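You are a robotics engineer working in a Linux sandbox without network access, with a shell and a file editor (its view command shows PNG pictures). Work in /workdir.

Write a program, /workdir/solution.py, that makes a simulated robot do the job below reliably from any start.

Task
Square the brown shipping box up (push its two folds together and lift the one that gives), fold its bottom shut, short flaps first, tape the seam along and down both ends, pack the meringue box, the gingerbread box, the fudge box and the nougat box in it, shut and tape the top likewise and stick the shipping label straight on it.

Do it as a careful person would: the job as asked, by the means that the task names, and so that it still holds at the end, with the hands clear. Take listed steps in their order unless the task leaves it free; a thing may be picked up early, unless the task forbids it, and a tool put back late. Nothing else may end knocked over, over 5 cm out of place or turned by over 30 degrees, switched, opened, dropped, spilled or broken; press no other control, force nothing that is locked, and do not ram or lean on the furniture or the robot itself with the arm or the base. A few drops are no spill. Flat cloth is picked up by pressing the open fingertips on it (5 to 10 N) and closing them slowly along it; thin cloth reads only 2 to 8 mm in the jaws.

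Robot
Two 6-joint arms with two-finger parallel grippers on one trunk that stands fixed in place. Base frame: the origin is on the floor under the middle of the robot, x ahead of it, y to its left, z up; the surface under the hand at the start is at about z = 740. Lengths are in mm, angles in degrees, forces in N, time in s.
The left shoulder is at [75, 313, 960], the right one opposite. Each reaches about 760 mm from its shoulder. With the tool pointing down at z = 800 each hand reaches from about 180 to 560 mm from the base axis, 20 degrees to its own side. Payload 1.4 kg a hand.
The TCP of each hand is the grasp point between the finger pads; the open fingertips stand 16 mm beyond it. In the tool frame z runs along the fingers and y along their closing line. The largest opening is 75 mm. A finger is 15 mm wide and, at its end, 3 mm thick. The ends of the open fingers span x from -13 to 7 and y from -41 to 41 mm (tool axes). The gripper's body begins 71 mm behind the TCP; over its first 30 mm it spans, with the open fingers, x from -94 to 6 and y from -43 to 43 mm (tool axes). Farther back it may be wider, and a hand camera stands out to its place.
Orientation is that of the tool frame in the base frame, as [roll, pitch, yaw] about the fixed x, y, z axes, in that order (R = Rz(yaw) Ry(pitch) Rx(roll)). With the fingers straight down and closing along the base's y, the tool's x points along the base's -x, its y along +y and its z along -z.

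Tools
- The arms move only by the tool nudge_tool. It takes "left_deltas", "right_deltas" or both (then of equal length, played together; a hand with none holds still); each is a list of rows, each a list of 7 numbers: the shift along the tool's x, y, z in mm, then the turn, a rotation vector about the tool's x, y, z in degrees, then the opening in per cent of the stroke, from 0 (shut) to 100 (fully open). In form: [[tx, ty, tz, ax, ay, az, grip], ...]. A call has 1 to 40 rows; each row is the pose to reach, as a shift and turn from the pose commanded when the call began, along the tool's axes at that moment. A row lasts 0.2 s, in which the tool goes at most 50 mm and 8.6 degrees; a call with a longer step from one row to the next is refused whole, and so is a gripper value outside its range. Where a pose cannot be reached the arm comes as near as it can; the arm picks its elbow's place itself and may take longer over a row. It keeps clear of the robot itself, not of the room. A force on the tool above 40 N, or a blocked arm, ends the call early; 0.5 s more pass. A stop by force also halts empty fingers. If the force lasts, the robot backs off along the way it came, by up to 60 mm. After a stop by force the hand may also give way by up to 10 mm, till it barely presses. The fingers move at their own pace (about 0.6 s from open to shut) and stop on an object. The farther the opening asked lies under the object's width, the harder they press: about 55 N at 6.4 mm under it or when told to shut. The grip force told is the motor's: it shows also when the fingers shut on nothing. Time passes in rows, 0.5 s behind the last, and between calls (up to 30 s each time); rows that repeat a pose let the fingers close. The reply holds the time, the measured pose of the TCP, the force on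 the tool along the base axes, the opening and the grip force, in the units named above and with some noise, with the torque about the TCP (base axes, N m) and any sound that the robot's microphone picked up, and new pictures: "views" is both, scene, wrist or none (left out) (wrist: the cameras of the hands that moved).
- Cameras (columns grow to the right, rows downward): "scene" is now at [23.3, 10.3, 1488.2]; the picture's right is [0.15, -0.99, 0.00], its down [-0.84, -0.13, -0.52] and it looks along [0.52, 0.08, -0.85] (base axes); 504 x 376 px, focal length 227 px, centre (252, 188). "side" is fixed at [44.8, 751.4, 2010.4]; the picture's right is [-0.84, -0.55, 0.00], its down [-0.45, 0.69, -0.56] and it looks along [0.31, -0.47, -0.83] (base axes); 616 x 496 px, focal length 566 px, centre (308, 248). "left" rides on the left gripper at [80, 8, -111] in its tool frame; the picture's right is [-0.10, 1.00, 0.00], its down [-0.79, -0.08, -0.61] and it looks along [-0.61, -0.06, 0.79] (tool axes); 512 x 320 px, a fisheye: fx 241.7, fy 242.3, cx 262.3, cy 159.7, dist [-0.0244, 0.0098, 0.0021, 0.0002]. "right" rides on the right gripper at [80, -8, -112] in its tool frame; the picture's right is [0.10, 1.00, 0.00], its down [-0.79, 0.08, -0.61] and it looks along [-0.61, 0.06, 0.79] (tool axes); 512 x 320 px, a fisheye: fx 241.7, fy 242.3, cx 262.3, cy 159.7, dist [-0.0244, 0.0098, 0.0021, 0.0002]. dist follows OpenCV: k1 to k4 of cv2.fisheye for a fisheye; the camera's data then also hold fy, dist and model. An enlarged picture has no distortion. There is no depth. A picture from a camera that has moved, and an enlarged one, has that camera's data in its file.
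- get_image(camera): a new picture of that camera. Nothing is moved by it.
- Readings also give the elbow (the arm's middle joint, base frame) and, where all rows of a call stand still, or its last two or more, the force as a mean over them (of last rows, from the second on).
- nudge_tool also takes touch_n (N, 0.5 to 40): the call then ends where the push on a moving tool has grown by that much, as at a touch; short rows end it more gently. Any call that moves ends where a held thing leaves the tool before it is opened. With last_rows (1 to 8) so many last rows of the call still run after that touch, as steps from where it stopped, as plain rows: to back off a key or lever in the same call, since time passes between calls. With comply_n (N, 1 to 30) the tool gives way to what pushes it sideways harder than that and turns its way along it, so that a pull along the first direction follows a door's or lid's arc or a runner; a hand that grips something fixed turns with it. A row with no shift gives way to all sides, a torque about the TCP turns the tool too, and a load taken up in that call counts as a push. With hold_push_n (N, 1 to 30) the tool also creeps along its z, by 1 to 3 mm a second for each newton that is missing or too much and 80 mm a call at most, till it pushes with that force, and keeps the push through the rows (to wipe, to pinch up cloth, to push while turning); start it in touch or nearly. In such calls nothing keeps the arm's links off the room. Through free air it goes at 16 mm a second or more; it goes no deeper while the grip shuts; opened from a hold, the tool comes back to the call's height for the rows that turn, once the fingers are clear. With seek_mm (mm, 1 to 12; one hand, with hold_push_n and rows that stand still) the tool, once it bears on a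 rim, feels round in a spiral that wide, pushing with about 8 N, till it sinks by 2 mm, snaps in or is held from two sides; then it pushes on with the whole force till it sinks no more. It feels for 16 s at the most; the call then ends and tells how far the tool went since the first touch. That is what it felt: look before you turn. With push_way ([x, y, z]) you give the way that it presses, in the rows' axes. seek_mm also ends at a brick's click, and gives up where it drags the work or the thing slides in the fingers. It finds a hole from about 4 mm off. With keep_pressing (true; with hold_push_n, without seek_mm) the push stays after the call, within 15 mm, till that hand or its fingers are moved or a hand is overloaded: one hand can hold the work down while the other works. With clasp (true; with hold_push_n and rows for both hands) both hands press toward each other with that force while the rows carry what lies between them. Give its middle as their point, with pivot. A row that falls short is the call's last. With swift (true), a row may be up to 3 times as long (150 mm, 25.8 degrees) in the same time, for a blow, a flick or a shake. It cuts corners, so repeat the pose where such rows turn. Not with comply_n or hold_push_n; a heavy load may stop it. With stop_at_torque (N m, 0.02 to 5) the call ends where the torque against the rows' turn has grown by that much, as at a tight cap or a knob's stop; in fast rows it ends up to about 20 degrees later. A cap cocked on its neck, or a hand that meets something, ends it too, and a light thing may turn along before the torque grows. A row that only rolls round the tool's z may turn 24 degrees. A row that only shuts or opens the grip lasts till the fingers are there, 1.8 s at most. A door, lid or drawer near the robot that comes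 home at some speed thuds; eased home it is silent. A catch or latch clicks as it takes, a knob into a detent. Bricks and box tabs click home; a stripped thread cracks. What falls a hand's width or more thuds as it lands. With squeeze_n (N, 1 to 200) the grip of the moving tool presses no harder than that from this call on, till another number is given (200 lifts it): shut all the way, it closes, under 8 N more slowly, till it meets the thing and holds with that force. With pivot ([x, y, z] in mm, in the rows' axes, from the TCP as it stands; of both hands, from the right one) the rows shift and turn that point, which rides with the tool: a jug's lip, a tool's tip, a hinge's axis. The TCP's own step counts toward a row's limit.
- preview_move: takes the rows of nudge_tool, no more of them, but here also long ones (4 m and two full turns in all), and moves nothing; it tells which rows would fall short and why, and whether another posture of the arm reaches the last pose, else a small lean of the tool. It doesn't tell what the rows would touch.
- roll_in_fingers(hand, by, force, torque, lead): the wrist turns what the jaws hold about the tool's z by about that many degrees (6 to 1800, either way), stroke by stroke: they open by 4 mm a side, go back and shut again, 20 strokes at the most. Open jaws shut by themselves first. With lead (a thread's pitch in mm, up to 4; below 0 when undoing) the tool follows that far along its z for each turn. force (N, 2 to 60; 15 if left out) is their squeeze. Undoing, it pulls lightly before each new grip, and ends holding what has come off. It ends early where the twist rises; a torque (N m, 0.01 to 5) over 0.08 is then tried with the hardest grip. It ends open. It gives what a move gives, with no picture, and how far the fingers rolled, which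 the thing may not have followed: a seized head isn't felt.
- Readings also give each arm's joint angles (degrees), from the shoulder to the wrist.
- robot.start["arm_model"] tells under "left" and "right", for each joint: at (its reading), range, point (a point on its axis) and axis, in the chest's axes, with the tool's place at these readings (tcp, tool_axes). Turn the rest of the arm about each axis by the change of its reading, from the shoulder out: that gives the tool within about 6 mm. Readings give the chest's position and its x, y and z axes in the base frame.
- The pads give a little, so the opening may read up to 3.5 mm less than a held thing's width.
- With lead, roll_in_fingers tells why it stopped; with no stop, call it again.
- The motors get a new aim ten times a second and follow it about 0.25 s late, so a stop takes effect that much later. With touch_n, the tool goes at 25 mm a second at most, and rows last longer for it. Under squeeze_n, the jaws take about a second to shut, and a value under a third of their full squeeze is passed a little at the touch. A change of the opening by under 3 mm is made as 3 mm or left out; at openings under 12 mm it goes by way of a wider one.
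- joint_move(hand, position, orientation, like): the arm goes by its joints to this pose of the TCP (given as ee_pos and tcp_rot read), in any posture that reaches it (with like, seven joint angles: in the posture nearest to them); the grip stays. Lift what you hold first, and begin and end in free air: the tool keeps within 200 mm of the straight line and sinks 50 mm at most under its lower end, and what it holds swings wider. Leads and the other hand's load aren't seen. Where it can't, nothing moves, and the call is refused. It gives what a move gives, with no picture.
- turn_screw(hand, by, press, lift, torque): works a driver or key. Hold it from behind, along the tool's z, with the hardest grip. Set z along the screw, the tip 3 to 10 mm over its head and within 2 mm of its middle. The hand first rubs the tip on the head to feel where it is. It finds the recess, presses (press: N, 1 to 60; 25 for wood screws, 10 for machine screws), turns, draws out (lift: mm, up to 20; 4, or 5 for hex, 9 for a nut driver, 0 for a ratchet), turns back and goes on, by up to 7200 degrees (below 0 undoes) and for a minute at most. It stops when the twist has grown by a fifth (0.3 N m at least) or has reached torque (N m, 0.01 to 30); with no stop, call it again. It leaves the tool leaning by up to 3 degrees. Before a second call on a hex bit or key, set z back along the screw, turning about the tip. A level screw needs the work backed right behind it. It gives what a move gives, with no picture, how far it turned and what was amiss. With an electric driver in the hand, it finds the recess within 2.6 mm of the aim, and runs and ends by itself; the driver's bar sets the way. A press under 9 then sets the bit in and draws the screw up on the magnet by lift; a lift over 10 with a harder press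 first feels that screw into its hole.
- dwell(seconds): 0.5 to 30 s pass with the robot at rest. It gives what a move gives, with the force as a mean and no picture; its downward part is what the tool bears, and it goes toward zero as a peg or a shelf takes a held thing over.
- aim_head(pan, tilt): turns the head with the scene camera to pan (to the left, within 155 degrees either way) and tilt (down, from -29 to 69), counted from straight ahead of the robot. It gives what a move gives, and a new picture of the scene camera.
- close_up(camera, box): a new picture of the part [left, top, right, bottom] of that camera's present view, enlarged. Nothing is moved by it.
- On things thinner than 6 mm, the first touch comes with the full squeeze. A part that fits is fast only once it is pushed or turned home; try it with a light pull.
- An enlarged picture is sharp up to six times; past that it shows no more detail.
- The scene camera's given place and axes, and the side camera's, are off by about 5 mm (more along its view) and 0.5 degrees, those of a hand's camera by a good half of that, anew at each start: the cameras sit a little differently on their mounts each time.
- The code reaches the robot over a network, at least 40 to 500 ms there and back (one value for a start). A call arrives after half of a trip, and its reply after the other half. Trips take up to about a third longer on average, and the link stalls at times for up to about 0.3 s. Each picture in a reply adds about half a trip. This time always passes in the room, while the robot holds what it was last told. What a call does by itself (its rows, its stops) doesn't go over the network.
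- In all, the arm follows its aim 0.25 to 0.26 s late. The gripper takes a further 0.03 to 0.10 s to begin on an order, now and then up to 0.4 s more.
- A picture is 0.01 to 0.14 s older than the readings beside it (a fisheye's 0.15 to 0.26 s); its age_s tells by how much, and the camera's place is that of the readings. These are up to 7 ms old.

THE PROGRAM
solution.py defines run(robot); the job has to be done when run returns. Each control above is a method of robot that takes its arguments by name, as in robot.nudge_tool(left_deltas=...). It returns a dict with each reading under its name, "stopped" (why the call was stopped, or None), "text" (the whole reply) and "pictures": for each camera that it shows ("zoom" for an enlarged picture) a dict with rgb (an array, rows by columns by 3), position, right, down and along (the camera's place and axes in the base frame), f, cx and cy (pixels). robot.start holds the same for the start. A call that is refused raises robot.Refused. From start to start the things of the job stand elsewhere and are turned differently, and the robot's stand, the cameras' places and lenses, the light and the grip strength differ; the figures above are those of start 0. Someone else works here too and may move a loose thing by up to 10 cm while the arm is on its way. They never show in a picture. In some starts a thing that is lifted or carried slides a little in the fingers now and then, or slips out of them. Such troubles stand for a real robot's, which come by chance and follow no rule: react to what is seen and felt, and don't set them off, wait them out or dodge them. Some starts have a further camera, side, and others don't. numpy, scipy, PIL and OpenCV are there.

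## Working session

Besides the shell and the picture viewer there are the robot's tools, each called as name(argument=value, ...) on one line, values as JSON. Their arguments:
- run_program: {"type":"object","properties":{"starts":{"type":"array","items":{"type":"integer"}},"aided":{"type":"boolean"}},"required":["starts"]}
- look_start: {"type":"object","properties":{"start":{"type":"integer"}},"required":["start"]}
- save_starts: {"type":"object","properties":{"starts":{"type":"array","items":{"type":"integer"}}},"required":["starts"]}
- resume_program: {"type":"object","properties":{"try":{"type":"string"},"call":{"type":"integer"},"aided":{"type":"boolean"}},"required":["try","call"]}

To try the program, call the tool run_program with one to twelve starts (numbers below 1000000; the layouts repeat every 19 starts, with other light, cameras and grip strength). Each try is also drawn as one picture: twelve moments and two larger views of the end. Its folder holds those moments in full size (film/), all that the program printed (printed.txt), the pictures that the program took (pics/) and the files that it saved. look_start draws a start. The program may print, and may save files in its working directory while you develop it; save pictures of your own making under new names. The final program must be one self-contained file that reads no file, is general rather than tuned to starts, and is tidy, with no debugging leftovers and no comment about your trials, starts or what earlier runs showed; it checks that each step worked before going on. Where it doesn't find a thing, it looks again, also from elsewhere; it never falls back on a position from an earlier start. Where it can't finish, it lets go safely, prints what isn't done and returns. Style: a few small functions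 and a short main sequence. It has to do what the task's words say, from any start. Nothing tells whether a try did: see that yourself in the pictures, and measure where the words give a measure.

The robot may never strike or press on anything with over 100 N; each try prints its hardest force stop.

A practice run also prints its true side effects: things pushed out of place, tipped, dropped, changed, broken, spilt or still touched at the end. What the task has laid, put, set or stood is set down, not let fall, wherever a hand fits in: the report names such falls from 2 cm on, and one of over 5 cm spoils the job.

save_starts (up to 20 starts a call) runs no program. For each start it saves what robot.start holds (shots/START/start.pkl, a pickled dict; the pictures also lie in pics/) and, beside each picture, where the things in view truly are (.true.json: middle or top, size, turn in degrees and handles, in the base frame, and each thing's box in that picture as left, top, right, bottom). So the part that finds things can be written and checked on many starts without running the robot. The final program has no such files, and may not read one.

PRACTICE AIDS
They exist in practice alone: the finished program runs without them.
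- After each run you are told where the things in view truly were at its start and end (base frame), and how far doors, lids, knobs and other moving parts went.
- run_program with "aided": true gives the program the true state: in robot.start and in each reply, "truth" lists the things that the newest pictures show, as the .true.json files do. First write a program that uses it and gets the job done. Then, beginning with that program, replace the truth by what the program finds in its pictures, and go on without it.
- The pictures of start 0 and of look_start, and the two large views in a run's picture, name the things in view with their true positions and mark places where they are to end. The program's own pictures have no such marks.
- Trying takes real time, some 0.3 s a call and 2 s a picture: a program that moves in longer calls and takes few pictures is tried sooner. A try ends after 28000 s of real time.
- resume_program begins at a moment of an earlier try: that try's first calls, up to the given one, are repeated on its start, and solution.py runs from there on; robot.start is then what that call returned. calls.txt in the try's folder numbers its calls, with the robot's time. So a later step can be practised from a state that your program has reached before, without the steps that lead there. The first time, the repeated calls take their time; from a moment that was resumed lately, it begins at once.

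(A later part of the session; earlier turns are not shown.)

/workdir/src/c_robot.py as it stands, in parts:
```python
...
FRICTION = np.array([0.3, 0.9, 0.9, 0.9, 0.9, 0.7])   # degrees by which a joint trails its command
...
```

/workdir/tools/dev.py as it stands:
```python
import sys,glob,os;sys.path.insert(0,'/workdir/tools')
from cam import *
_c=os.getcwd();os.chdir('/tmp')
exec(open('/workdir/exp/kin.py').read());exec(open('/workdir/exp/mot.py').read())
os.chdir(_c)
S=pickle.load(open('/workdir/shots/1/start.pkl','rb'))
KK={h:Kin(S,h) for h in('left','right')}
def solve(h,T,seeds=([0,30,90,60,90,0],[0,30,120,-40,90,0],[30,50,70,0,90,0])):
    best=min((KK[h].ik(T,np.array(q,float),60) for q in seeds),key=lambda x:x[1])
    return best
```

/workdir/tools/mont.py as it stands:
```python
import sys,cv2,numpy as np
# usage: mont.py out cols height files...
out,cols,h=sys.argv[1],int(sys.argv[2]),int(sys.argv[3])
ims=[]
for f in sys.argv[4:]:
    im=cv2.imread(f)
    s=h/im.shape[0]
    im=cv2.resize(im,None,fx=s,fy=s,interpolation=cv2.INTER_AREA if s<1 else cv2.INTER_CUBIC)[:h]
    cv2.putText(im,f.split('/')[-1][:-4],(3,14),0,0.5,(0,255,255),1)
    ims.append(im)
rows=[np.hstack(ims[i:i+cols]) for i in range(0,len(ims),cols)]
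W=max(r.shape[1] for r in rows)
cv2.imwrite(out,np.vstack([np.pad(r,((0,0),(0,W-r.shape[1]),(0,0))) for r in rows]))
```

```bash
cd /workdir && cat src/d_a_things.py src/d_b_box.py src/b_vision.py
```

```text
# ---------------------------------------------------------------- finding things

# A shape has edges, blocks that fill it, patches of colour, and the height of its frame when it lies about.
Shape = namedtuple("Shape", "lines solids patches level")
# Tints as they differ from the table's.
RED, GREEN, YELLOW, BLUE = (0.55, 0.05, -0.55), (-0.26, -0.1, -0.6), (0.17, -0.42, -0.35), (-0.26, 0.32, -0.55)
WHITE, DARK = (-0.13, 0.18, 0.35), (-0.14, 0.19, -0.95)

GRID = np.stack(np.meshgrid(np.arange(130, 850, 2.0), np.arange(-800, 800, 2.0), TABLE), -1)[:, :, 0]

BOX, GUN, LABEL = "shipping box", "tape gun", "shipping label"
SWEETS = {"meringue box": ((100, 50, 42), RED), "gingerbread box": ((105, 48, 34), GREEN),
          "fudge box": ((75, 45, 30), YELLOW), "nougat box": ((80, 40, 28), BLUE)}
# The gun's frame lies in the middle of its handle: x toward the roller, z up as it lies on the table.
ROLL, ROLLER = np.array([121.0, 24, 0]), np.array([229.0, -34, 0])


def oblong(x, y, z=0):
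    return outline(np.array([(x, y, z), (-x, y, z), (-x, -y, z), (x, -y, z)], float))


def ring(middle, radius, count=24):
    return outline(np.array([middle + radius * level(360 * i / count) for i in range(count)]))


def sweet_shape(size, colour):
    """A coloured box with a white label; its frame lies under its middle."""
    x, y, z = np.multiply(size, (0.5, 0.5, 1))
    solid = [block(np.eye(4), (-x, -y, 0), (x, y, z))]
    return Shape(block_edges(solid), solid, [(colour, oblong(x - 2, y - 2, z)), (WHITE, oblong(x - 12, y - 11, z))], 0)


def gun_shape():
    handle = [block(np.eye(4), (-64, -11, -16), (64, 11, 16))]
    drums = [block(frame(middle) @ turn(Z, angle), (-0.9 * radius, -0.37 * radius, -24), (0.9 * radius, 0.37 * radius, 24))
             for middle, radius in ((ROLL, 54), (ROLLER, 12)) for angle in (0, 45, 90, 135)]
    plate, top = [block(np.eye(4), (150, -36, -29), (225, 0, 20))], ROLL + 24 * Z
    lines = block_edges(handle) + ring(top, 54) + ring(top, 38) + ring(ROLL - 24 * Z, 54) + ring(ROLLER + 25 * Z, 12, 8)
    patches = [(RED, oblong(55, 4, 16)), (RED, ring(top, 28)), (YELLOW, ring(top, 46))]
    return Shape(lines, handle + drums + plate, patches, 29)


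def label_shape():
    """The label on its feeder; its frame has x toward its top, away from the end that overhangs."""
    rim = [(np.array([-20, y, 0]), np.array([70, y, 0])) for y in (-48, 48)] + [(np.array([66, -40, 0]), np.array([66, 40, 0]))]
    return Shape(oblong(57, 38), [block(np.eye(4), (-34, -59, -75), (86, 59, -0.5))],
                 [(WHITE, oblong(51, 33)), (DARK, rim)], 75)


SHAPES = {LABEL: label_shape(), GUN: gun_shape(), **{name: sweet_shape(*sweet) for name, sweet in SWEETS.items()}}


def table_tint(picture):
    return np.nanmedian(tints(picture, GRID[100:-100:5, 60:260:5]), (0, 1))


def spot(picture, shape):
    """The three level poses at which a shape's patches best match a picture's colours, with how well (0 to 1)."""
    usual, layers = table_tint(picture), []
    for colour, lines in shape.patches:
        points = dotted(lines, 4)[0]
        off = (tints(picture, GRID + (shape.level + points[0, 2]) * Z) - usual - colour) / (0.15, 0.15, 0.45)
        layers.append((np.pad(np.nan_to_num(np.exp(-(off ** 2).sum(2) / 2)), 110).astype(np.float32), points))
    rows, columns = GRID.shape[:2]
    scores = np.ones((48, rows, columns), np.float32)
    for i, score in enumerate(scores):
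        for likeness, points in layers:
            cells = np.rint(at(turn(Z, 7.5 * i), points[::2]) / 2).astype(int) + 110
            score *= sum(likeness[v:v + rows, u:u + columns] for u, v, _ in cells) / len(cells)
    found = []
    for _ in range(3):
        i, v, u = np.unravel_index(scores.argmax(), scores.shape)
        found.append((frame(GRID[v, u] + shape.level * Z) @ turn(Z, 7.5 * i), scores[i, v, u] ** (1 / len(layers))))
        scores[:, max(v - 20, 0):v + 20, max(u - 20, 0):u + 20] = 0
    return found


def middle(T, shape):
    """The middle of a shape and a radius that takes it in."""
    ends = at(T, np.reshape(shape.lines, (-1, 3)))
    low, high = ends.min(0), ends.max(0)
    return (low + high) / 2, np.linalg.norm(high - low) / 2


def find(rig, name):
    """Look for a thing round its last place, then all over the table, then from the parked hands."""
    shape = SHAPES[name]
    views = [((450, y, TABLE), 290, side) for y, side in ((380, None), (-400, None), (0, None), (440, "left"), (-440, "right"))]
    if name in rig.places:
        point, radius = middle(rig.places[name], shape)
        views.insert(0, (point, radius + 90, None))
    for point, radius, side in views:
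        picture = rig.look(point, radius, side)
        edges, others = Edges(picture), rig.around(name) + ([] if side else rig.blocks())
        for guess, match in spot(picture, shape):
            T, fit = locate(edges, shape.lines, guess, (8, 8, 0, 0, 0, 8), shape.solids, others)
            if fit > 0.6 and match * fit > 0.27:
                log("found", name, T[:3, 3], round(heading(T[:3, 0]), 1), round(match, 2), round(fit, 2))
                return rig.remember(name, T, shape)
    raise Miss(f"the {name} is nowhere to be seen")


def confirm(rig, name, side=None):
    """With the hands on their way, check from the head or from a hand that a thing is still where it was."""
    place, shape = rig.places[name], rig.shapes[name]
    point, radius = middle(place, shape)
    rig.rest()
    T, fit = locate(Edges(rig.look(point, radius + 30, side)), shape.lines, place, (30, 30, 0, 0, 0, 15), shape.solids,
                    [] if side else rig.blocks())
    far, angle = apart(T, place)
    log("confirm", name, (inv(place) @ T)[:3, 3], round(angle, 1), round(fit, 2))
    check(fit > (0.25 if name == BOX else 0.45) and far < 12 and angle < 7, f"the {name} isn't where it was")

# ---------------------------------------------------------------- the box

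# The box's frame: x along the seam, y across it, z out of the end that is worked on.
LONG, SHORT, DEEP, FLAP, CARD = 110.0, 80.0, 50.5, 80.5, 4.0
LID = DEEP + CARD / 2                                 # how far a shut end lies from the middle


def walls(skew=90):
    """The frames of front, right, back and left wall (y inward), with their half widths."""
    lean = SHORT * np.array([cos(skew), sin(skew), 0])
    return [(frame(-lean), LONG), (shift(LONG) @ turn(Z, skew), SHORT),
            (frame(lean) @ turn(Z, 180), LONG), (shift(-LONG) @ turn(Z, 180 + skew), SHORT)]


def flap_frame(wall, fold, end=1, skew=90):
    """The frame at a flap's crease: z toward its free edge, y out of its inner face."""
    W, _ = walls(skew)[wall]
    return W @ turn(Y, 90 - 90 * end) @ shift(0, -CARD / 2, DEEP - CARD * (wall % 2)) @ turn(X, -fold)


def flap_block(wall, fold, end=1, skew=90):
    half = walls()[wall][1] - CARD
    return block(flap_frame(wall, fold, end, skew), (-half, -CARD / 2, 0), (half, CARD / 2, FLAP))


def box_blocks(near=(0,) * 4, far=(0,) * 4, skew=90):
    """The box's panels, with the flaps of its two ends folded by these angles."""
    panels = [block(W, (-half, -CARD, -DEEP + CARD * (i % 2)), (half, 0, DEEP - CARD * (i % 2)))
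              for i, (W, half) in enumerate(walls(skew))]
    return panels + [flap_block(i, folds[i], end, skew) for end, folds in ((1, near), (-1, far)) for i in range(4)]


# A bench frame lies on the table under the lying box: x away from the robot, y toward the left fold.
# A seat is a level frame at the standing box's middle: y along the seam, x away from the robot.
FOLD, SLOT, BRIM = LONG + SHORT, LONG - SHORT, DEEP + FLAP
STANDING, FOLDING, TAPING = aim((0, 0, 0), Z, -Y), (405, 15), (442, 67)
# How the four flaps of an end may stand.
OPEN, TUCKED, HALF, CREASED, SHUT = (0,) * 4, (0, 81, 0, 81), (0, 86, 48, 86), (44, 88, 52, 88), (90,) * 4


def box_shape(T, level, upper=OPEN, lower=OPEN, skew=90):
    solids = placed(T, box_blocks(upper, lower, skew))
    return Shape(block_edges(solids), solids, None, level)


def lying(skew):
    return box_shape(aim((0, SHORT * (1 - cos(skew)), CARD + SHORT * sin(skew)), -X, -Y), 0, skew=skew)


def standing(upper, lower, skew=90):
    return box_shape(STANDING, LID if lower == SHUT else BRIM, upper, lower, skew)


def silhouette(picture, blocks):
    """Where blocks show in a picture, at a quarter of its size."""
    mask = np.zeros(np.array(picture["rgb"].shape[:2]) // 4, np.float32)
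    for T, half in blocks:
        corners = np.clip(project(picture, at(T, CORNERS * half)), -5000, 5000) - 1.5
        cv2.fillConvexPoly(mask, cv2.convexHull(corners.astype(np.int32)), 1, shift=2)
    return mask


def card_map(rig, picture):
    """At a quarter of a picture's size: 1 where it shows card, -1 where it doesn't, 0 where that can't be told."""
    seen = 1 - silhouette(picture, rig.blocks())
    light = np.log(cv2.resize(picture["rgb"], seen.shape[::-1], interpolation=cv2.INTER_AREA) + np.float32(1))
    table = table_tint(rig.camera)
    warmth, shade = light[..., 0] - light[..., 2] - table[0] + table[1], np.maximum(table[2] - light.mean(2) - 0.35, 0)
    return np.float32(np.clip((warmth + 0.22 * shade - 0.08) / 0.025, -1, 1) * (warmth < 0.3) * seen)


def cover_card(picture, card, shape, T):
    """Slide a shape over the table to where it covers most card and least else; returns that amount and its pose."""
    for reach in (45, 10):
        mask, middle = silhouette(picture, placed(T, shape.solids)), T[:3, 3]
        _, cover, _, step = cv2.minMaxLoc(cv2.matchTemplate(np.pad(card, reach), mask, cv2.TM_CCORR))
        pixels = (project(picture, middle + np.array([X, Y])) - project(picture, middle)).T
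        T = shift(*np.linalg.solve(pixels, 4 * (np.array(step) - reach))) @ T
    return cover, T


def search(rig, shapes):
    """Look for the box near its last place, then all over the table.

    Returns the key of the shape that it has, its pose and the edges of the picture that shows it.
    """
    place = rig.places.get(BOX, shift(400, 0, TABLE))
    for radius, turns in ((215, 2), (420, 6), (215, 1)):
        picture = rig.look((*place[:2, 3], TABLE + 70), radius)
        edges, card, found = Edges(picture), card_map(rig, picture), []
        for key, shape in shapes.items():
            guesses = (shift(z=TABLE + shape.level - place[2, 3]) @ place @ turn(Z, 8 * i) for i in range(-turns, turns + 1))
            T = max((cover_card(picture, card, shape, T) for T in guesses), key=lambda cover: cover[0])[1]
            T, fit = locate(edges, shape.lines, T, (12, 12, 0, 0, 0, 10), shape.solids, rig.blocks())
            covered = card * silhouette(picture, placed(T, shape.solids))
            found.append((covered.sum(), covered.sum() / (np.abs(covered).sum() + 1), fit, key, T))
        most = max(1, *(cover for cover, *_ in found))
        _, pure, fit, key, T = max(found, key=lambda f: f[0] / most + f[2])
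        log("search", key, T[:3, 3], round(heading(T[:3, 0]), 1), round(fit, 2), round(pure, 2), " ".join("%s:%.2f" % (f[3], f[0] / most + f[2]) for f in sorted(found, key=lambda f: -f[0] / most - f[2])[:3]))
        if radius < 300 and fit > 0.28 and pure > 0.75 and np.linalg.norm((T - place)[:2, 3]) < 70:
            return key, T, edges
        place = T
    raise Miss("the box can't be made out")


def find_lying(rig, skews):
    """The bench frame of the lying box, and which of these angles its walls make."""
    skew, bench, _ = search(rig, {skew: lying(skew) for skew in skews})
    return rig.remember(BOX, bench, lying(skew)), skew


def flap_angle(rig, edges, seat, wall, upper, lower):
    """How far one of the upper flaps is folded."""
    def seen(angle):
        solids = placed(seat @ STANDING, box_blocks(upper[:wall] + (angle,) + upper[wall + 1:], lower))
        lines, blocks = block_edges(solids[4 + wall:5 + wall]), solids + rig.blocks()
        return shown(edges, lines[4:], blocks) * (0.3 + shown(edges, lines[0:3:2], blocks))

    return max(range(-12, 94, 3), key=seen)


def find_box(rig, lower, *uppers):
    """The seat of the standing box whose upper flaps stand about as in one of these ways, and their true angles."""
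    upper, guess, edges = search(rig, {upper: standing(upper, lower) for upper in uppers})
    loose = {OPEN: range(4), TUCKED: range(4), HALF: (0, 2), CREASED: (0, 2)}.get(upper, ())
    upper = tuple(flap_angle(rig, edges, guess, wall, upper, lower) if wall in loose else upper[wall] for wall in range(4))
    shapes = [standing(upper, lower, skew) for skew in (90, 86, 94)]
    seat, fit, shape = max(((*locate(edges, shape.lines, guess, (6, 6, 0, 0, 0, 5), shape.solids, rig.blocks()), shape)
                            for shape in shapes), key=lambda found: found[1])
    log("flaps", upper, seat[:3, 3], round(heading(seat[:3, 0]), 1), round(fit, 2))
    return rig.remember(BOX, seat, shape, [box_room(upper)]), upper


def box_room(upper=OPEN):
    top = DEEP + CARD + FLAP * cos(min(upper))
    return block(np.eye(4), (-SHORT - CARD, -LONG - CARD, -BRIM), (SHORT + CARD, LONG + CARD, top))


def station(rig, x, yaw):
    """The seat at this distance and turn that leaves the box room to turn among the other things."""
    def crowded(y):
        return max(25 - clearance(np.array([(422, y, TABLE + 20, 150)]), rig.around(BOX)), 0)

    return shift(x, easiest((-5, 5, -15, 15, -25, 25, -35, 35, -45), crowded), rig.places[BOX][2, 3]) @ turn(Z, yaw)

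# ---------------------------------------------------------------- pictures

def project(picture, points):
    d = (points - picture["position"]) @ np.array([picture[k] for k in ("right", "down", "along")]).T
    return picture["f"] * d[..., :2] / d[..., 2:] + (picture["cx"], picture["cy"])


def moved(T, picture):
    """The picture with its camera's place and axes carried along by T."""
    axes = {k: T[:3, :3] @ picture[k] for k in ("right", "down", "along")}
    return {**picture, **axes, "position": at(T, picture["position"])}


def tints(picture, grid):
    """The logarithms of red/green, blue/green and brightness at a grid of points; NaN outside the picture."""
    light = np.log(picture["rgb"] + np.float32(8))
    tint = np.dstack([light[..., 0] - light[..., 1], light[..., 2] - light[..., 1], light.mean(2)])
    return cv2.remap(tint, project(picture, grid).astype(np.float32), None, cv2.INTER_LINEAR, borderValue=[np.nan] * 3)


def scale(picture, point):
    """Pixels to the millimetre at a point."""
    return picture["f"] / ((point - picture["position"]) @ picture["along"])


def hidden(picture, points, blocks):
    """Which points lie behind one of the blocks."""
    covered = np.zeros(len(points), bool)
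    for T, half in blocks:
        start = at(inv(T), points)
        way = unit(at(inv(T), picture["position"]) - start) + 1e-9
        ends = np.array([(-half - start) / way, (half - start) / way])
        covered |= ends.max(0).min(1) > np.maximum(ends.min(0).max(1), 0) + 0.3
    return covered


def block_edges(blocks, shortest=10):
    lines = []
    for T, half in blocks:
        for i in np.flatnonzero(2 * half > shortest):
            for signs in ((1, 1), (1, -1), (-1, 1), (-1, -1)):
                lines.append(at(T, [np.insert(signs, i, end) * half for end in (-1, 1)]))
    return lines


def outline(corners):
    return list(zip(corners, np.roll(corners, 1, 0)))


def dotted(lines, spacing=9):
    """Points along lines, and the lines' directions there."""
    points, ways = [], []
    for a, b in lines:
        n = max(1, int(np.linalg.norm(b - a) / spacing))
        points += [a + (b - a) * (i + 0.5) / n for i in range(n)]
        ways += [unit(b - a)] * n
    return np.array(points), np.array(ways)


class Edges:
    """How strongly a picture shows an edge, for each pixel and each of 12 directions."""

    def __init__(self, picture):
        self.picture, self.widened = picture, {}
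        light = np.log(cv2.GaussianBlur(picture["rgb"].astype(np.float32), (0, 0), 0.8) + 12)
        warmth = 2.5 * cv2.GaussianBlur(light[..., 0] - light[..., 2], (0, 0), 0.8)
        down, right = np.gradient(np.dstack([light.mean(2), warmth]), axis=(0, 1))
        self.maps = []
        for angle in np.arange(12) * 15:
            across, along = down * cos(angle) - right * sin(angle), down * sin(angle) + right * cos(angle)
            step = np.maximum(np.abs(across) - np.abs(along), 0).max(2) ** 2
            self.maps.append((step / (step + 0.04 ** 2)).astype(np.float32))

    def read(self, points, ways, slack):
        """Edge strength at points with these directions, if each may be off by slack pixels."""
        if slack not in self.widened:
            square = np.ones((2 * slack + 1,) * 2)
            self.widened[slack] = np.pad([cv2.GaussianBlur(cv2.dilate(m, square), (0, 0), 0.5 + slack / 2)
                                          for m in self.maps], ((0, 0), (1, 1), (1, 1)))
        maps, pixels = self.widened[slack], project(self.picture, points)
        d = project(self.picture, points + ways) - pixels
        direction = np.rint(np.arctan2(d[..., 1], d[..., 0]) * 12 / np.pi).astype(int) % 12
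        u, v = (np.clip(pixels[..., i] + 1.5, 0, maps.shape[2 - i] - 1).astype(int) for i in (0, 1))
        return maps[direction, v, u]


def shown(edges, lines, blocks, slack=2):
    """How well these lines show (0 to 1), as far as the blocks don't hide them."""
    points, ways = dotted(lines, 4)
    seen = ~hidden(edges.picture, points, blocks)
    return edges.read(points, ways, int(slack * scale(edges.picture, points[0])))[seen].sum() / (seen.sum() + 5)


def locate(edges, lines, guess, spread, blocks=(), others=()):
    """The pose near guess at which a model's lines lie best on a picture's edges, and how well (0 to 1).

    spread bounds the shifts along and turns about the model's axes; blocks are the model's own solids
    and others those of the room that may hide it.
    """
    points, ways = dotted(lines)
    seen = ~hidden(edges.picture, at(guess, points), placed(guess, blocks) + list(others))
    if seen.sum() < 10:
        return guess, 0.0
    points, ways = points[seen], ways[seen]
    lever = np.r_[1, 1, 1, np.full(3, np.radians(np.linalg.norm(points, axis=1).mean()))]
    random, best, reach = np.random.default_rng(0), np.zeros((1, 6)), np.array(spread, float)
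    first = int(np.clip(8 * np.prod(1 + reach * lever / 5), 1500, 16000))
    for step, count in ((5, first), (3, min(first, 3000)), (1.5, 1500), (0.7, 800), (0.3, 600)):
        tries = best[random.integers(len(best), size=count)] + random.uniform(-1, 1, (count, 6)) * reach
        R = guess[:3, :3] @ Rotation.from_rotvec(tries[:, 3:], degrees=True).as_matrix()
        some = slice(None, None, 1 + len(points) * count // 2000000)
        fit = edges.read(points[some] @ R.transpose(0, 2, 1) + at(guess, tries[:, None, :3]),
                         ways[some] @ R.transpose(0, 2, 1), int(step * scale(edges.picture, guess[:3, 3]))).mean(1)
        best, reach = tries[np.argsort(-fit)[:count // 100]], np.minimum(reach, 1.5 * step / lever)
    found = best.mean(0)
    return guess @ frame(found[:3]) @ turn(found[3:], 1), fit.max()
```

```bash
cd /workdir && cat src/h_gun.py src/i_tape.py src/j_pack.py src/k_label.py src/m_main.py
```

```text
# ---------------------------------------------------------------- the tape gun

GUN_BALLS = [(-48, 0, 0, 22), (-10, 0, 0, 22), (30, 0, 0, 22), (*ROLL, 60), (185, -10, 0, 36), (*ROLLER, 28)]
WIELD = hand((45, 0, -10), 0, 88, 180)                # the right hand's grasp for taping
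VISE = turn(X, 180) @ hand((0, 0, -10), 0, 90, 180)   # the left hand's, from the other side
SWAP = aim((330, 0, 1130), -Y, X)                     # where the grasp is changed


def carrying(rig):
    """The right hand's grasp in which it reaches the gun's place on the table."""
    return easiest([hand((38, 0, -10), 0, pitch) for pitch in (72, 80, 62, 54)], lambda grasp: rig.trouble(
        "right", [shift(z=z) @ rig.places[GUN] @ grasp for z in (0, 110)], rig.around(GUN), 46))


def bear_gun(rig, side, grasp):
    check(17 < rig.opening(side) < 26, "the gun isn't in the fingers")
    rig.arms[side].hold(GUN, grasp, GUN_BALLS, ((100, 8, 0), 5.3), ROLLER)


def see_gun(rig, side):
    """Look how the gun sits in a hand; returns its pose."""
    arm, shape = rig.arms[side], SHAPES[GUN]
    rig.rest()
    guess = rig.pose(side) @ inv(arm.grasp)
    gun, fit = locate(Edges(rig.look(*middle(guess, shape))), shape.lines, guess, (12, 3, 10, 0, 12, 2), shape.solids,
                      rig.blocks())
    log("see gun", side, (inv(guess) @ gun)[:3, 3], rotvec(inv(guess) @ gun), round(fit, 2))
    check(fit > 0.3, "the gun can't be made out in the hand")
    bear_gun(rig, side, inv(gun) @ rig.pose(side))
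    return gun


def hand_over(rig, giver, grasp):
    """Let the other hand take the gun in the air."""
    taker = OTHER[giver]
    rig.travel({giver: SWAP @ rig.arms[giver].grasp})
    rig.settle(giver)
    T = see_gun(rig, giver) @ grasp
    rig.grip({taker: 52})
    rig.travel({taker: T @ shift(z=-65)})
    rig.settle(taker)
    rig.move({taker: T}, 50)
    rig.settle(taker)
    rig.grip({taker: 0})
    bear_gun(rig, taker, grasp)
    rig.arms[giver].hold()
    rig.ease({side: rig.goal(side) for side in HANDS})
    rig.grip({giver: 52})
    rig.move({giver: rig.goal(giver) @ shift(z=-65)}, 80)


def lift_gun(rig):
    gun = find(rig, GUN)
    grasp = carrying(rig)
    T = gun @ grasp
    rig.grip({"right": 46})
    rig.travel({"right": shift(z=110) @ T})
    confirm(rig, GUN, "right")
    rig.move({"right": shift(z=45) @ T})
    rig.settle("right")
    rig.move({"right": T}, 50)
    rig.settle("right")
    rig.grip({"right": 0})
    bear_gun(rig, "right", grasp)
    rig.ease({"right": [shift(z=20) @ T, shift(-15, 0, 120) @ T]})


def hold_gun(rig, grasp):
    """Get the gun into the right hand in this grasp, with the left hand for a vise."""
    left, right = (rig.arms[side] for side in HANDS)
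    if GUN not in (left.thing, right.thing):
        lift_gun(rig)
    for _ in range(3):
        if right.thing == GUN:
            rig.travel({"right": SWAP @ right.grasp})
            see_gun(rig, "right")
            far, angle = apart(right.grasp, grasp)
            if far < 14 and angle < 9:
                return rig.park("left")
            hand_over(rig, "right", VISE)
        hand_over(rig, "left", grasp)
    raise Miss("the gun doesn't sit right in the hand")


def put_gun(rig):
    """Lay the gun back in its place."""
    home, arm = rig.places[GUN], rig.arms["right"]
    hold_gun(rig, carrying(rig))
    T = home @ arm.grasp
    rig.travel({"right": shift(z=110) @ T})
    rig.move({"right": shift(z=22) @ T}, 100)
    rig.settle("right")
    rig.move({"right": T}, 25)
    arm.hold()
    rig.ease({"right": T})
    rig.rest()
    rig.grip({"right": 46})
    rig.move({"right": shift(z=90) @ T}, 100)
    rig.park()
    far, angle = apart(find(rig, GUN), home)
    rig.remember(GUN, home, SHAPES[GUN])
    check(far < 25 and angle < 15, "the gun doesn't lie in its place")

# ---------------------------------------------------------------- taping

# A seam frame lies on the middle of the seam: x toward the end nearer the robot, z up.
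END, RIM = LONG + CARD, 12.0     # where the end walls are, and the roller's radius


def hold_shut(rig, seat):
    """Press both long flaps down with the left hand's two fingers."""
    holder = seat @ hand((0, 72, LID), -90, 45)
    aside = frame(-5 * seat[:3, 0])
    rig.grip({"left": 72})
    rig.travel({"left": aside @ shift(z=85) @ holder})
    confirm(rig, BOX)
    rig.settle("left")
    rig.move({"left": aside @ shift(z=45) @ holder}, 40)
    rig.move({"left": shift(z=20) @ holder}, 40, {"left": -10 * Z})
    rig.arms["left"].grip = 82
    rig.reach({"left": holder}, {"left": -15 * Z}, most=4)
    height = at(inv(holder @ turn(Y, -135)), rig.pose("left")[:3, 3])[2]
    dev(rig, "shut! %.1f" % height)
    check(height < 12, "the long flaps don't go down")


def hold_down(rig, seat):
    """Press on the taped top with the left hand's tips, so that the box stays while its end is taped."""
    presser = seat @ hand((68, 15, LID + 2), -160, 45, -60)
    rig.grip({"left": 0})
    rig.travel({"left": shift(z=45) @ presser})
    rig.settle("left")
    rig.move({"left": presser}, 40)
    rig.reach({"left": presser}, {"left": -20 * Z}, most=4)


def let_go(rig, away):
    rig.ease({"left": [rig.goal("left"), shift(z=30) @ rig.goal("left") @ shift(z=-away)]})
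    rig.park("left")


def run_tape(rig, seat, force):
    """Roll the tape up the far end, along the seam and down the near end, and cut it there."""
    seam, arm, wall = seat @ shift(z=LID) @ turn(Z, 90), rig.arms["right"], END + RIM

    def pose(s, z, slope):
        """The hand, with the roller at (s, z) and the handle rising at this slope behind it."""
        return seam @ aim((s, 0, z), Y, (-cos(slope), 0, -sin(slope))) @ frame(-ROLLER) @ arm.grasp

    def roller():
        return at(inv(seam) @ rig.pose("right"), arm.point)

    def note(*a):
        log(np.array(a, float), roller(), "trim", seam[:3, :3].T @ arm.trim, rig.sounds.count("rip"), rig.sounds.count("snap"), "L", at(inv(seam), rig.pose("left")[:3, 3]), *((seam[:3, :3].T @ rig.last[h + "_force"]).round() for h in HANDS))

    def bring(s, z, slope, ahead=0, down=0, within=2):
        rig.reach({"right": pose(s, z, slope)}, {"right": seam[:3, :3] @ (ahead, 0, -down)}, within=within)
        note(s, z, slope, ahead, down)

    def roll(s, z, slope, ahead=0, down=0):
        press = seam[:3, :3] @ (ahead, 0, -down)
        rig.move({"right": pose(s, z, slope)}, 30, {"right": press + arm.trim})
        arm.catch_up(press, 6)
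        note(s, z, slope, ahead, down)

    def lean_on(s, z, slope, way):
        """Press the roller on an end wall, harder and harder; returns where it feels the wall."""
        felt = []
        for ahead in (2, 4, 6, force - 2):
            bring(s, z, slope, way * ahead, within=4)
            felt.append(roller()[0] - 1.3 * way * ahead)
            if abs(felt[-1] - s) > 22:
                dev(rig, "slides!")
                rig.ease({"right": pose(s - 25 * way, z, slope)})
                raise Miss("the box slides away from the roller")
        return felt[-1]

    rig.travel({"right": pose(-wall - 35, 10, 97)})
    hold_shut(rig, seat)
    bring(-wall - 18, -68, 97, within=3)
    dev(rig, "before!")
    rig.sounds = ""
    far = lean_on(-wall, -68, 97, 1)
    for z in (-57, -46, -35, -24, -13):
        roll(far, z, 97, force - 2)
    dev(rig, "wall1!")
    check("rip" in rig.sounds, "the tape doesn't take")
    bring(far, -8, 97, 5, within=4)
    bring(far - 1, -6, 97, 0.01, within=4)
    bring(far - 2, 20, 97, within=3)
    bring(far + 27, 18, 97, within=3)
    for down in (2, 6, force):
        bring(far + 27, RIM, 97, 0, down, within=3)
    for s in range(-87, 107, 12):
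        roll(s, RIM, np.interp(s, (-99, -20, 50, 100), (97, 72, 55, 47)), 0, force)
        if s == -15:
            dev(rig, "mid!")
            let_go(rig, 40)
        if s == 93:
            hold_down(rig, seat)
    bring(106, RIM + 1, 47, 0, 0.01, within=4)
    bring(wall + 14, RIM + 2, 47, within=4)
    bring(wall + 12, -15, 47, within=3)
    near = lean_on(wall, -15, 47, -1)
    for z in (-27, -40, -53, -66):
        roll(near, z, 47, 2 - force)
    dev(rig, "down!")
    for slope in (53, 59):
        bring(near, -66, slope, -6, within=4)
    rig.ease({"right": [pose(wall + 30, -66, 60), pose(wall + 30, 40, 60)]}, 40)
    let_go(rig, 0)


def tape_gaps(rig, seat):
    """How many centimetres of the seam and of the near end show no tape."""
    picture, seam = rig.look(at(seat, 30 * Z), 150), seat @ shift(z=LID) @ turn(Z, 90)
    line = [(s, 0) for s in range(-100, 105, 10)] + [(END, z) for z in (-12, -22, -32)]
    tint = tints(picture, at(seam, [[(s, y, z) for y in (-12, -8, 8, 12, -44, -36, 36, 44)] for s, z in line]))
    orange = tint[..., 0] - tint[..., 1]
    contrast = orange[:, :4].mean(1) - orange[:, 4:].mean(1)
    log("tape", (100 * contrast).round())
    return np.sum(contrast < 0.07)


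def tape(rig, lower):
    """Tape the upper end; where that leaves gaps, once more and harder."""
    seat, _ = bring_box(rig, TAPING, lower, CREASED, SHUT)
    for force in (11, 14):
        hold_gun(rig, WIELD)
        run_tape(rig, seat, force)
        rig.park()
        seat, _ = find_box(rig, lower, CREASED, SHUT)
        if tape_gaps(rig, seat) < 2:
            return
    raise Miss("the tape has gaps")

# ---------------------------------------------------------------- packing

# Each hand packs two things side by side in the half of the box that is farther from it.
BERTHS = (("left", 29), ("left", -29), ("right", 29), ("right", -29))
FLOOR = 2 * CARD - LID                                # the height of the box's floor in its seat


def take_sweet(rig, name, side):
    """Pick a sweet box up by its long sides, with the hand slanting along it."""
    (length, width, height), _ = SWEETS[name]

    def grasp(pitch):
        return hand((length / 2 - 34, 0, max(height - 19, 12)), 0, pitch)

    ways = [(rig.places[name] @ turn(Z, way), pitch) for pitch in (57, 63, 51, 70, 45, 78, 39) for way in (0, 180)]
    place, pitch = easiest(ways, lambda way: rig.trouble(
        side, [shift(z=z) @ way[0] @ grasp(way[1]) for z in (0, 90)], rig.around(name), width + 24))
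    T = place @ grasp(pitch)
    rig.grip({side: width + 24})
    rig.travel({side: shift(z=90) @ T})
    confirm(rig, name, side)
    rig.move({side: shift(z=32) @ T})
    rig.settle(side)
    rig.move({side: T}, 50)
    rig.settle(side)
    rig.grip({side: 0}, squeeze=22)
    rig.rest()
    dev(rig, "grip %.1f" % rig.opening(side))
    check(abs(rig.opening(side) - width) < 6, f"the fingers missed the {name}")
    rig.arms[side].hold(name, grasp(pitch), [(x, 0, height / 2, 30) for x in (-28, 0, 28)])
    del rig.rooms[name]
    rig.move({side: shift(z=90) @ T}, 100)


def stow(rig, name, seat, side, row):
    """Set a held sweet box down in its berth; the slanting hand only just fits in."""
    (length, width, _), _ = SWEETS[name]
    base, arm = seat @ turn(Z, -90 * WAYS[side]), rig.arms[side]
    pitch = np.clip(-np.degrees(np.arcsin(arm.grasp[2, 2])), 53, 63)
    ends = at(hand((0, 0, 0), 0, pitch) @ inv(arm.grasp), [(-length / 2, 0, 0), (length / 2, 0, 0)])

    def pose(height, back=0, slant=0):
        T = base @ hand((68 - 1.1 * (pitch - 57) - back, row, height - ends[:, 2].min()), 0, pitch)
        return turn(np.cross(T[:3, 3] - arm.pivots[0], Z) * (1, 1, 0) / 450, slant, T[:3, 3]) @ T

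    slant = easiest((0, 5, 10, 15, 20), lambda slant: arm.strain(pose(BRIM + 20, 20, slant)))
    way = [pose(BRIM + 20, 20, slant), pose(BRIM - 45, 4, slant / 3), pose(BRIM - 110), pose(FLOOR + 12)]
    rig.travel({side: way[0]})
    confirm(rig, BOX)
    for T in way:
        rig.move({side: T}, 60)
        rig.settle(side)
        dev(rig, "in")
    rig.move({side: pose(FLOOR - 2)}, 25)
    rig.rest()
    high = rig.pose(side)[2, 3] - pose(FLOOR)[2, 3]
    dev(rig, "down! %.1f" % high)
    check(abs(rig.opening(side) - width) < 6 and high < 15, f"the {name} didn't get down to the box's floor")
    rig.grip({side: width + 9})
    arm.hold()
    rig.move({side: way[2::-1]}, 80)


def pack(rig, name):
    seat, _ = bring_box(rig, FOLDING, SHUT, OPEN)
    side = next((side for side in HANDS if rig.arms[side].thing == name), None)
    if not side:
        y = find(rig, name)[1, 3]
        side = max(rig.berths, key=lambda berth: WAYS[berth[0]] * y)[0]
        take_sweet(rig, name, side)
    berth = next(berth for berth in rig.berths if berth[0] == side)
    stow(rig, name, seat, *berth)
    rig.berths.remove(berth)
    rig.park()

# ---------------------------------------------------------------- the label

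def take_label(rig, spot):
    """Pinch the label's free end at a slant, in a grasp that also suits its spot, and peel it off the feeder."""
    def way(grasp):
        places = (-40, 35), (-35, -8), (0, -8), (0, 0), (3, 25), (10, 55), (-20, 100)
        return [label @ shift(x, 0, z) @ grasp for x, z in places]

    label = find(rig, LABEL)
    grasps = [hand((-41, 0, 12.5), 0, 30, roll) @ turn(Y, veer) for veer in (0, -15, 15, -30, 30) for roll in (-90, 90)]
    grasp = easiest(grasps, lambda grasp: rig.trouble("left", way(grasp) + [spot @ grasp], rig.around(LABEL, BOX), 42))
    above, before, under, on, *peeling = way(grasp)
    rig.grip({"left": 42})
    rig.travel({"left": above})
    rig.move({"left": before}, 80)
    confirm(rig, LABEL)
    rig.settle("left")
    rig.move({"left": under}, 30)
    rig.settle("left")
    rig.grip({"left": 14})
    rig.move({"left": on}, 30)
    rig.settle("left")
    rig.grip({"left": 0})
    dev(rig, "pinch! %.1f" % rig.opening("left"), label[:3, 3], 110)
    rig.arms["left"].hold(LABEL, grasp, [(x, 0, 0, 38) for x in (-19, 19)])
    rig.move({"left": peeling}, 30)
    rig.park()
    if label_shows(rig, label, 25)[1] > 0.75:
        rig.arms["left"].hold()
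        raise Miss("the label stayed on the feeder")


def label_shows(rig, guess, spread):
    """Where a label lies near a guess, and how well its edges show."""
    T, fit = locate(Edges(rig.look(guess[:3, 3], 110)), SHAPES[LABEL].lines, guess, (spread, spread, 0, 0, 0, 20))
    log("label", (inv(guess) @ T)[:3, 3], round(apart(T, guess)[1], 1), round(fit, 2))
    return T, fit


def lay_label(rig, label):
    """Lay the held label down, far end first, and press it on with the right hand's tips."""
    def held(x, z):
        return label @ shift(x, 0, z) @ grasp

    def dab(x):
        T = label @ hand((x, 0, 0), 60, 60)
        rig.ease({"right": [rig.goal("right"), shift(z=max(T[2, 3] + 16 - rig.goal("right")[2, 3], 0)) @ rig.goal("right")]})
        rig.move({"right": shift(z=14) @ T}, 80)
        rig.settle("right")
        rig.move({"right": T}, 30)
        rig.reach({"right": T}, {"right": -10 * Z})
        dev(rig, "dab", None, 110)

    grasp = rig.arms["left"].grasp
    rig.grip({"right": 0})
    rig.travel({"left": held(22, 100)})
    confirm(rig, BOX)
    for x, z in ((22, 62), (19, 50), (10, 30), (3, 12), (0, 2)):
        rig.move({"left": held(x, z)}, 30)
        rig.settle("left")
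    dev(rig, "laid!", None, 130)
    rig.travel({"right": label @ hand((38, 0, 60), 60, 60)})
    dab(38)
    dab(5)
    rig.grip({"left": 13})
    rig.arms["left"].hold()
    rig.move({"left": [held(-35, 4), held(-50, 70)]}, 30)
    rig.park("left")
    dab(-38)
    rig.ease({"right": [rig.goal("right"), shift(z=40) @ rig.goal("right")]})
    rig.park()


def stick_label(rig):
    """Stick the label on the left half of the top, along the seam."""
    middle_of_half = shift(SHORT / 2, 0, LID) @ turn(Z, -90)
    if rig.arms["left"].thing != LABEL:
        take_label(rig, rig.places[BOX] @ middle_of_half)
    lay_label(rig, find_box(rig, SHUT, SHUT)[0] @ middle_of_half)
    aimed = find_box(rig, SHUT, SHUT)[0] @ middle_of_half
    label, fit = label_shows(rig, aimed, 25)
    check(fit > 0.6 and apart(label, aimed)[1] < 8, "the label doesn't lie straight on the box")

# ---------------------------------------------------------------- the job

def look_round(rig):
    """Park the arms, learn the head's height over the table from the flat box, and find the things."""
    for side in HANDS:
        rig.anchor(side)
    rig.swing(dict.fromkeys(HANDS, PARKED))
    rig.camera = rig.note(rig.robot.aim_head(pan=0, tilt=55))["pictures"]["scene"]
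    bench, _ = find_lying(rig, (3,))
    shape = lying(2)
    seen, _ = locate(Edges(rig.look(bench[:3, 3], 165)), shape.lines, bench, (12, 12, 18, 1, 1, 1), shape.solids, rig.blocks())
    rig.camera_error = shift(z=TABLE - seen[2, 3]) @ rig.camera_error
    log("camera z", TABLE - seen[2, 3])
    for name in SHAPES:
        find(rig, name)


def closing(end, lower):
    return [(f"fold the {end}'s short flaps", fold_short, lower), (f"fold the {end}'s long flaps", fold_long, lower),
            (f"tape the {end}", tape, lower), ("put the tape gun back", put_gun)]


STEPS = [("find the things", look_round), *((f"calibrate the {side} arm", calibrate, side) for side in HANDS),
         ("square the box up", square_up), ("stand it bottom up", stand_up), *closing("bottom", OPEN),
         ("turn the box over", turn_over), *((f"pack the {name}", pack, name) for name in SWEETS),
         *closing("top", SHUT), ("stick the label on", stick_label)]


TRIES = 4


def attempt(rig, step, *arguments):
    """Try a step up to four times, with the hands drawn back in between; returns what went wrong last, if it failed."""
    trouble = None
    for _ in range(TRIES):
        try:
            if trouble:
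                rig.withdraw()
            step(rig, *arguments)
            return None
        except (Miss, rig.robot.Refused) as miss:
            log("MISS", step.__name__, miss)
            trouble = str(miss)
    return trouble


def run(robot):
    rig = Rig(robot)
    for i, (name, step, *arguments) in enumerate(STEPS):
        trouble = attempt(rig, step, *arguments)
        if trouble:
            attempt(rig, Rig.withdraw)
            if GUN in (arm.thing for arm in rig.arms.values()):
                attempt(rig, put_gun)
            print(f"Stopped, because {trouble}. Not done:", "; ".join(name for name, *_ in STEPS[i:]))
            return
```

```bash
cd /workdir && cat exp/dev.py mk.sh l.sh m.sh; ls tools exp runs | tail -120
```

```text
# ---- dev helpers
import pickle,os,time as _time
np.set_printoptions(precision=1,suppress=True,linewidth=200)
LOG=open('log.txt','w');ALL=set();CUR=[''];NOPIC=[False]
def log(*a): print(*a,file=LOG,flush=True)
def things(r): return {t['name'].replace('brown shipping box','').strip():t for t in r.get('truth',[])}
class Counted:
    def __init__(s,robot,n=0): s._r,s.n,s.start,s.Refused=robot,n,robot.start,robot.Refused
    def __getattr__(s,k):
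        f=getattr(s._r,k)
        def g(**a):
            s.n+=1;r=f(**a)
            for l in r['text'].splitlines():
                if 'heard' in l and 'rip' not in l: log('  #%d'%s.n,l)
            return r
        return g
def dev(g,tag,P=None,rad=240):
    if NOPIC[0] or not('!' in tag or CUR[0] in ALL): return
    if BOX not in g.places: return
    if P is None: P=g.places[BOX][:3,3]*(1,1,0)+(0,0,850)
    p=g.side or g.camera;P=np.array(P,float);size=np.array(p['rgb'].shape[1::-1])
    half=np.minimum(size/size[1]*rad*scale(p,P),size/2).astype(int);m=np.clip(project(p,P),half,size-half).astype(int)
    r=g.robot.close_up(camera='side' if g.side else 'scene',box=np.r_[m-half,m+half].tolist())
    os.makedirs('s',exist_ok=True);im=r['pictures']['zoom']['rgb'][:,:,::-1].copy()
    cv2.putText(im,'%d %s'%(g.robot.n,tag),(4,22),0,.7,(0,255,255),2);cv2.imwrite('s/%04d.png'%g.robot.n,im)
    t=things(r)
    if g.arms['right'].thing==GUN:
        log('   gun',(g.pose('right')@inv(g.arms['right'].grasp))[:3,3],at(g.pose('right'),g.arms['right'].point),'box',g.places[BOX][:3,3],[{a:b for a,b in v.items() if a in('centre','top','handles','yaw','tilt')} for k,v in t.items() if 'gun' in k])
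    log('#%d'%g.robot.n,tag,'|',' '.join(f"{''.join(w[0] for w in k.split())}={v['now']:.0f}" for k,v in sorted(t.items()) if 'now' in v and abs(v['now'])>1.6),'| in',t.get('inside',{}).get('top'),t.get('inside',{}).get('yaw'),'| tips',g.pose('left')[:3,3],g.pose('right')[:3,3],'| F',np.round(g.last['left_force']).astype(int),np.round(g.last['right_force']).astype(int))
def save(g,name):
    os.makedirs('ck',exist_ok=True)
    pickle.dump(({n:(dict((k,tuple(s)) for k,s in v.items()) if n=='shapes' else v) for n,v in vars(g).items() if n not in('robot','arms')},{h:vars(a) for h,a in g.arms.items()},g.robot.n),open(f'ck/{name}.pkl','wb'))
def load(robot,path):
    G,A,n=pickle.load(open(path,'rb'))
    g=Rig.__new__(Rig);vars(g).update(G);g.robot=Counted(robot,n);g.arms={};g.shapes={k:Shape(*s) for k,s in g.shapes.items()}
    for h in A: g.arms[h]=Arm.__new__(Arm);vars(g.arms[h]).update(A[h])
    return g
UN=[0]
def unreach(*a):
    UN[0]+=1
    if UN[0]<4 or UN[0]%20==0: log('UNREACH',UN[0],*a)
_attempt,_Rig,_steps=attempt,Rig.__init__,list(STEPS)
def attempt(g,step,*a):
    i=next((i for i,s in enumerate(_steps) if s[1:]==(step,*a) and i>getattr(g,'done',-1)),None);CUR[0]=step.__name__;UN[0]=0
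    if i is not None: save(g,'%02d'%i)
    log('==',i,step.__name__,'call',g.robot.n,'t=%.0f'%g.last['time'],_time.strftime('%H:%M'))
    r=_attempt(g,step,*a)
    if r: log('GAVE UP')
    if i is not None: g.done=i
    if i==len(_steps)-1 and not r: log('ALL DONE t=%.0f'%g.last['time'],_time.strftime('%H:%M'))
    return r
NO=int(os.getcwd().split('start')[-1].split('_')[0]) if 'start' in os.getcwd() else -1
_calibrate=calibrate
def calibrate(g,side):
    f='/workdir/cache/%d_%s.npy'%(NO,side)
    if os.path.exists(f): g.arms[side].error=np.load(f);return
    _calibrate(g,side);np.save(f,g.arms[side].error)
for _i in (1,2): _steps[_i]=(_steps[_i][0],calibrate,_steps[_i][2])
_withdraw=Rig.withdraw
def withdraw(g): dev(g,'miss!');_withdraw(g)
Rig.withdraw=withdraw
_run=run
def run(robot):
    global STEPS
    if RESUME:
        g=load(robot,'/workdir/runs/%s/ck/%02d.pkl'%RESUME);STEPS=_steps[RESUME[1]:LAST+1];Rig.__init__=lambda s,r:vars(s).update(vars(g))
    else:
        STEPS=_steps[:LAST+1];robot=Counted(robot)
        def init(s,r): _Rig(s,r);s.side=r.start['pictures'].get('side')
        Rig.__init__=init
    _run(robot)
RESUME,LAST=None,99
def tries(n):
    global TRIES
    TRIES=n
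#!/bin/bash
# mk.sh ['python lines'] : dev build
cd /workdir; cat src/[a-y]_*.py exp/dev.py > solution.py; echo "$1" >> solution.py; python3 -m py_compile solution.py
#!/bin/bash
# l.sh RUN [grep-pattern] : condensed log
cd /workdir; for d in runs/$1*; do echo "### $d"; grep -E "${2:-^==|MISS|STOP|UNREACH|heard|DONE|route}" $d/log.txt | cut -c1-${W:-200}; tail -n 6 $d/printed.txt | cut -c1-200; done
#!/bin/bash
# m.sh RUN from to [cols height]: montage of dev shots between two call numbers
cd /workdir; d=$(ls -d runs/$1* | head -1); python3 tools/mont.py view/a.png ${4:-5} ${5:-300} $(for f in $d/s/*.png; do n=$((10#$(basename $f .png))); [ $n -ge $2 -a $n -le $3 ] && echo $f; done)
021_start1
022_start1
023_start1
024_start1
025_start1
026_start1
027_start1
028_start1
029_start1
030_start1
031_start1
032_start1
033_start1
034_start1
035_start1
036_start1
037_start1
038_start1
039_start1
040_start1
041_start1
042_start1
043_start1
044_start1
045_start1
046_start1
047_start1
048_start1
049_start1
050_start1
051_start1
052_start1
053_start1
054_start1
055_start1
056_start1
057_start1
058_start1
059_start1
060_start1
061_start1
062_start1
063_start1
064_start1
065_start1
066_start1
067_start1
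068_start1
069_start1
070_start1
071_start1
072_start1
073_start1
074_start1
075_start1
076_start1
077_start1
078_start1
079_start1
080_start1
081_start1
082_start1
083_start1
084_start1
085_start114
085_start115
085_start116
085_start117
085_start118
085_start119
085_start120
085_start121
085_start122
085_start123
086_start1
086_start15
086_start2
086_start4
087_start1
087_start15
087_start2
087_start7
088_start1
088_start2
088_start4
088_start7
089_start1
089_start2
089_start4
089_start7
090_start10
090_start14
090_start2
090_start7
091_start10
091_start14
091_start15
091_start17
092_start1
092_start15
092_start2
092_start4

tools:
cal1.py
cal2.py
cal3.py
cal4.py
cam.py
dev.py
dry.py
fake.py
fit.py
lay.py
mont.py
ov.py
pick.py
sheet.py
sub.py
v.py
```

```bash
cd /workdir && ./l.sh 090 '^==|MISS|STOP' ; ./l.sh 089 '^==|MISS|STOP'; cat runs/091_start14/log.txt | cut -c1-220 | tail -40
```

```text
### runs/090_start10
== 0 look_round call 0 t=0 15:31
MISS look_round the lying box can't be made out
== None withdraw call 6 t=5 15:31
    def withdraw(g): dev(g,'miss!');_withdraw(g)
                     ~~~^^^^^^^^^^^
  File "solution.py", line 1737, in dev
    if P is None: P=g.places[BOX][:3,3]*(1,1,0)+(0,0,850)
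                    ~~~~~~~~^^^^^
KeyError: 'shipping box'
### runs/090_start14
== 0 look_round call 0 t=0 15:31
== 1 calibrate call 16 t=7 15:31
== 2 calibrate call 48 t=75 15:32
== 3 square_up call 80 t=131 15:33
MISS square_up the box doesn't stay square
== None withdraw call 185 t=326 15:38
Stopped, because the box doesn't stay square. Not done: square the box up
### runs/090_start2
== 0 look_round call 0 t=0 15:31
== 1 calibrate call 16 t=6 15:31
== 2 calibrate call 16 t=6 15:31
== 3 square_up call 16 t=6 15:31
### runs/090_start7
== 0 look_round call 0 t=0 15:31
== 1 calibrate call 16 t=6 15:31
== 2 calibrate call 16 t=6 15:31
== 3 square_up call 16 t=6 15:31
MISS square_up the box doesn't stay square
== None withdraw call 122 t=232 15:36
Stopped, because the box doesn't stay square. Not done: square the box up
### runs/089_start1
== 0 look_round call 0 t=0 15:21
== 1 calibrate call 16 t=6 15:22
== 2 calibrate call 16 t=6 15:22
== 3 square_up call 16 t=6 15:22
### runs/089_start2
== 0 look_round call 0 t=0 15:21
== 1 calibrate call 16 t=6 15:22
== 2 calibrate call 16 t=6 15:22
== 3 square_up call 16 t=6 15:22
MISS square_up the folds don't give
== None withdraw call 77 t=133 15:25
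Stopped, because the folds don't give. Not done: square the box up
### runs/089_start4
== 0 look_round call 0 t=0 15:21
== 1 calibrate call 16 t=6 15:22
== 2 calibrate call 16 t=6 15:22
== 3 square_up call 16 t=6 15:22
STOP None ["left hand out of reach, approached as far as the arm can: row 5 (row 5: the arm would meet the robot's body; short by 6.0 mm and 0.0 degrees)"]
STOP None ["left hand out of reach, approached as far as the arm can: row 1 (row 1: the arm would meet the robot's body; short by 6.0 mm and 0.0 degrees)"]
STOP None ["left hand out of reach, approached as far as the arm can: row 2 (row 2: the arm would meet the robot's body; short by 7.0 mm and 1.0 degrees)"]
STOP None ["left hand out of reach, approached as far as the arm can: row 3 (row 3: the arm would meet the robot's body; short by 4.0 mm and 1.0 degrees)"]
MISS square_up the folds don't give
== None withdraw call 82 t=113 15:25
Stopped, because the folds don't give. Not done: square the box up
### runs/089_start7
== 0 look_round call 0 t=0 15:21
== 1 calibrate call 16 t=6 15:22
== 2 calibrate call 16 t=6 15:22
== 3 square_up call 16 t=6 15:22
MISS square_up the folds don't give
== None withdraw call 82 t=145 15:25
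Stopped, because the folds don't give. Not done: square the box up
== 0 look_round call 0 t=0 15:56
search 3 [456.8  -9.4 740. ] 16.1 0.41 0.86 3:1.41
camera z 8.55234598220477
found shipping label [527.1 296.  815. ] -18.4 0.81 0.97
found tape gun [ 384.4 -279.9  769. ] 2.7 0.78 0.82
found meringue box [364.5 279.  740. ] 89.7 0.58 0.83
found gingerbread box [338.4 401.9 740. ] -151.0 0.71 0.77
found fudge box [ 318.7 -400.3  740. ] -145.2 0.44 0.83
found nougat box [ 545.7 -463.5  740. ] -87.5 0.6 0.88
== 1 calibrate call 15 t=7 15:56
== 2 calibrate call 15 t=7 15:56
== 3 square_up call 15 t=7 15:56
search 3 [460.1  -8.9 740. ] 16.0 0.47 0.9 3:1.47 11:1.25 20:1.11
easiest 1  0.1
room [430.    1.1] 0.0 31 0
easiest 0 left 0.0
confirm shipping box [0.8 0.4 0. ] 0.2 0.57
touch -10 {'left': 1.8}
#30 slid! | bw=178 lw=2 | in [392.0, 60.0, 823.0] -73.0 | tips [442.9 -10.7 754.4] [ 248.4 -483.4  998.6] | F [ 7 -6  6] [ 4 -4  1]
search 3 [452.6  -1.9 740. ] 16.7 0.47 0.9 3:1.47
easiest 0 [60, 5] 0.0
easiest 2 [15, 85, 24] 24.4
UNREACH 1 right travel [ 6.1 71.1 21.5 87.  63.4 -9.7] 2.798255717803414
confirm shipping box [-3.4  0.6  0. ] 0.3 0.39
touch -16 {'left': 0.4, 'right': -3.4}
at [ 8.1 -0.9 -4.1]
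touch -10 {'left': -0.4}
sunk 8.415118268616766
bear {'left': array([-1.6, -0.6, -1.3])}
bear {'right': array([  4.7, -12.8,   1.4])}
#67 held! | bw=178 lw=2 | in [401.0, 64.0, 824.0] -75.0 | tips [319.8  19.6 744.1] [ 499.3 -142.1  816.8] | F [ 0  3 13] [ 2 -1 -4]
UNREACH 2 right 3 [  5.2  72.3  21.8  85.9  63.4 -10.7]
UNREACH 3 right 6 [  5.2  74.9  13.6  91.4  63.4 -10.7]
search 3 [459.6  -0.3 740. ] 14.9 0.47 0.9 3:1.47 7:1.34 12:1.23
MISS square_up the folds stay flat
GAVE UP
== None withdraw call 72 t=120 15:58
#73 miss! |  | in [401.0, 64.0, 824.0] -75.0 | tips [263.  488.3 999.2] [ 248.6 -489.6  994.2] | F [ 0 -1 -4] [ 5 -4  5]
```

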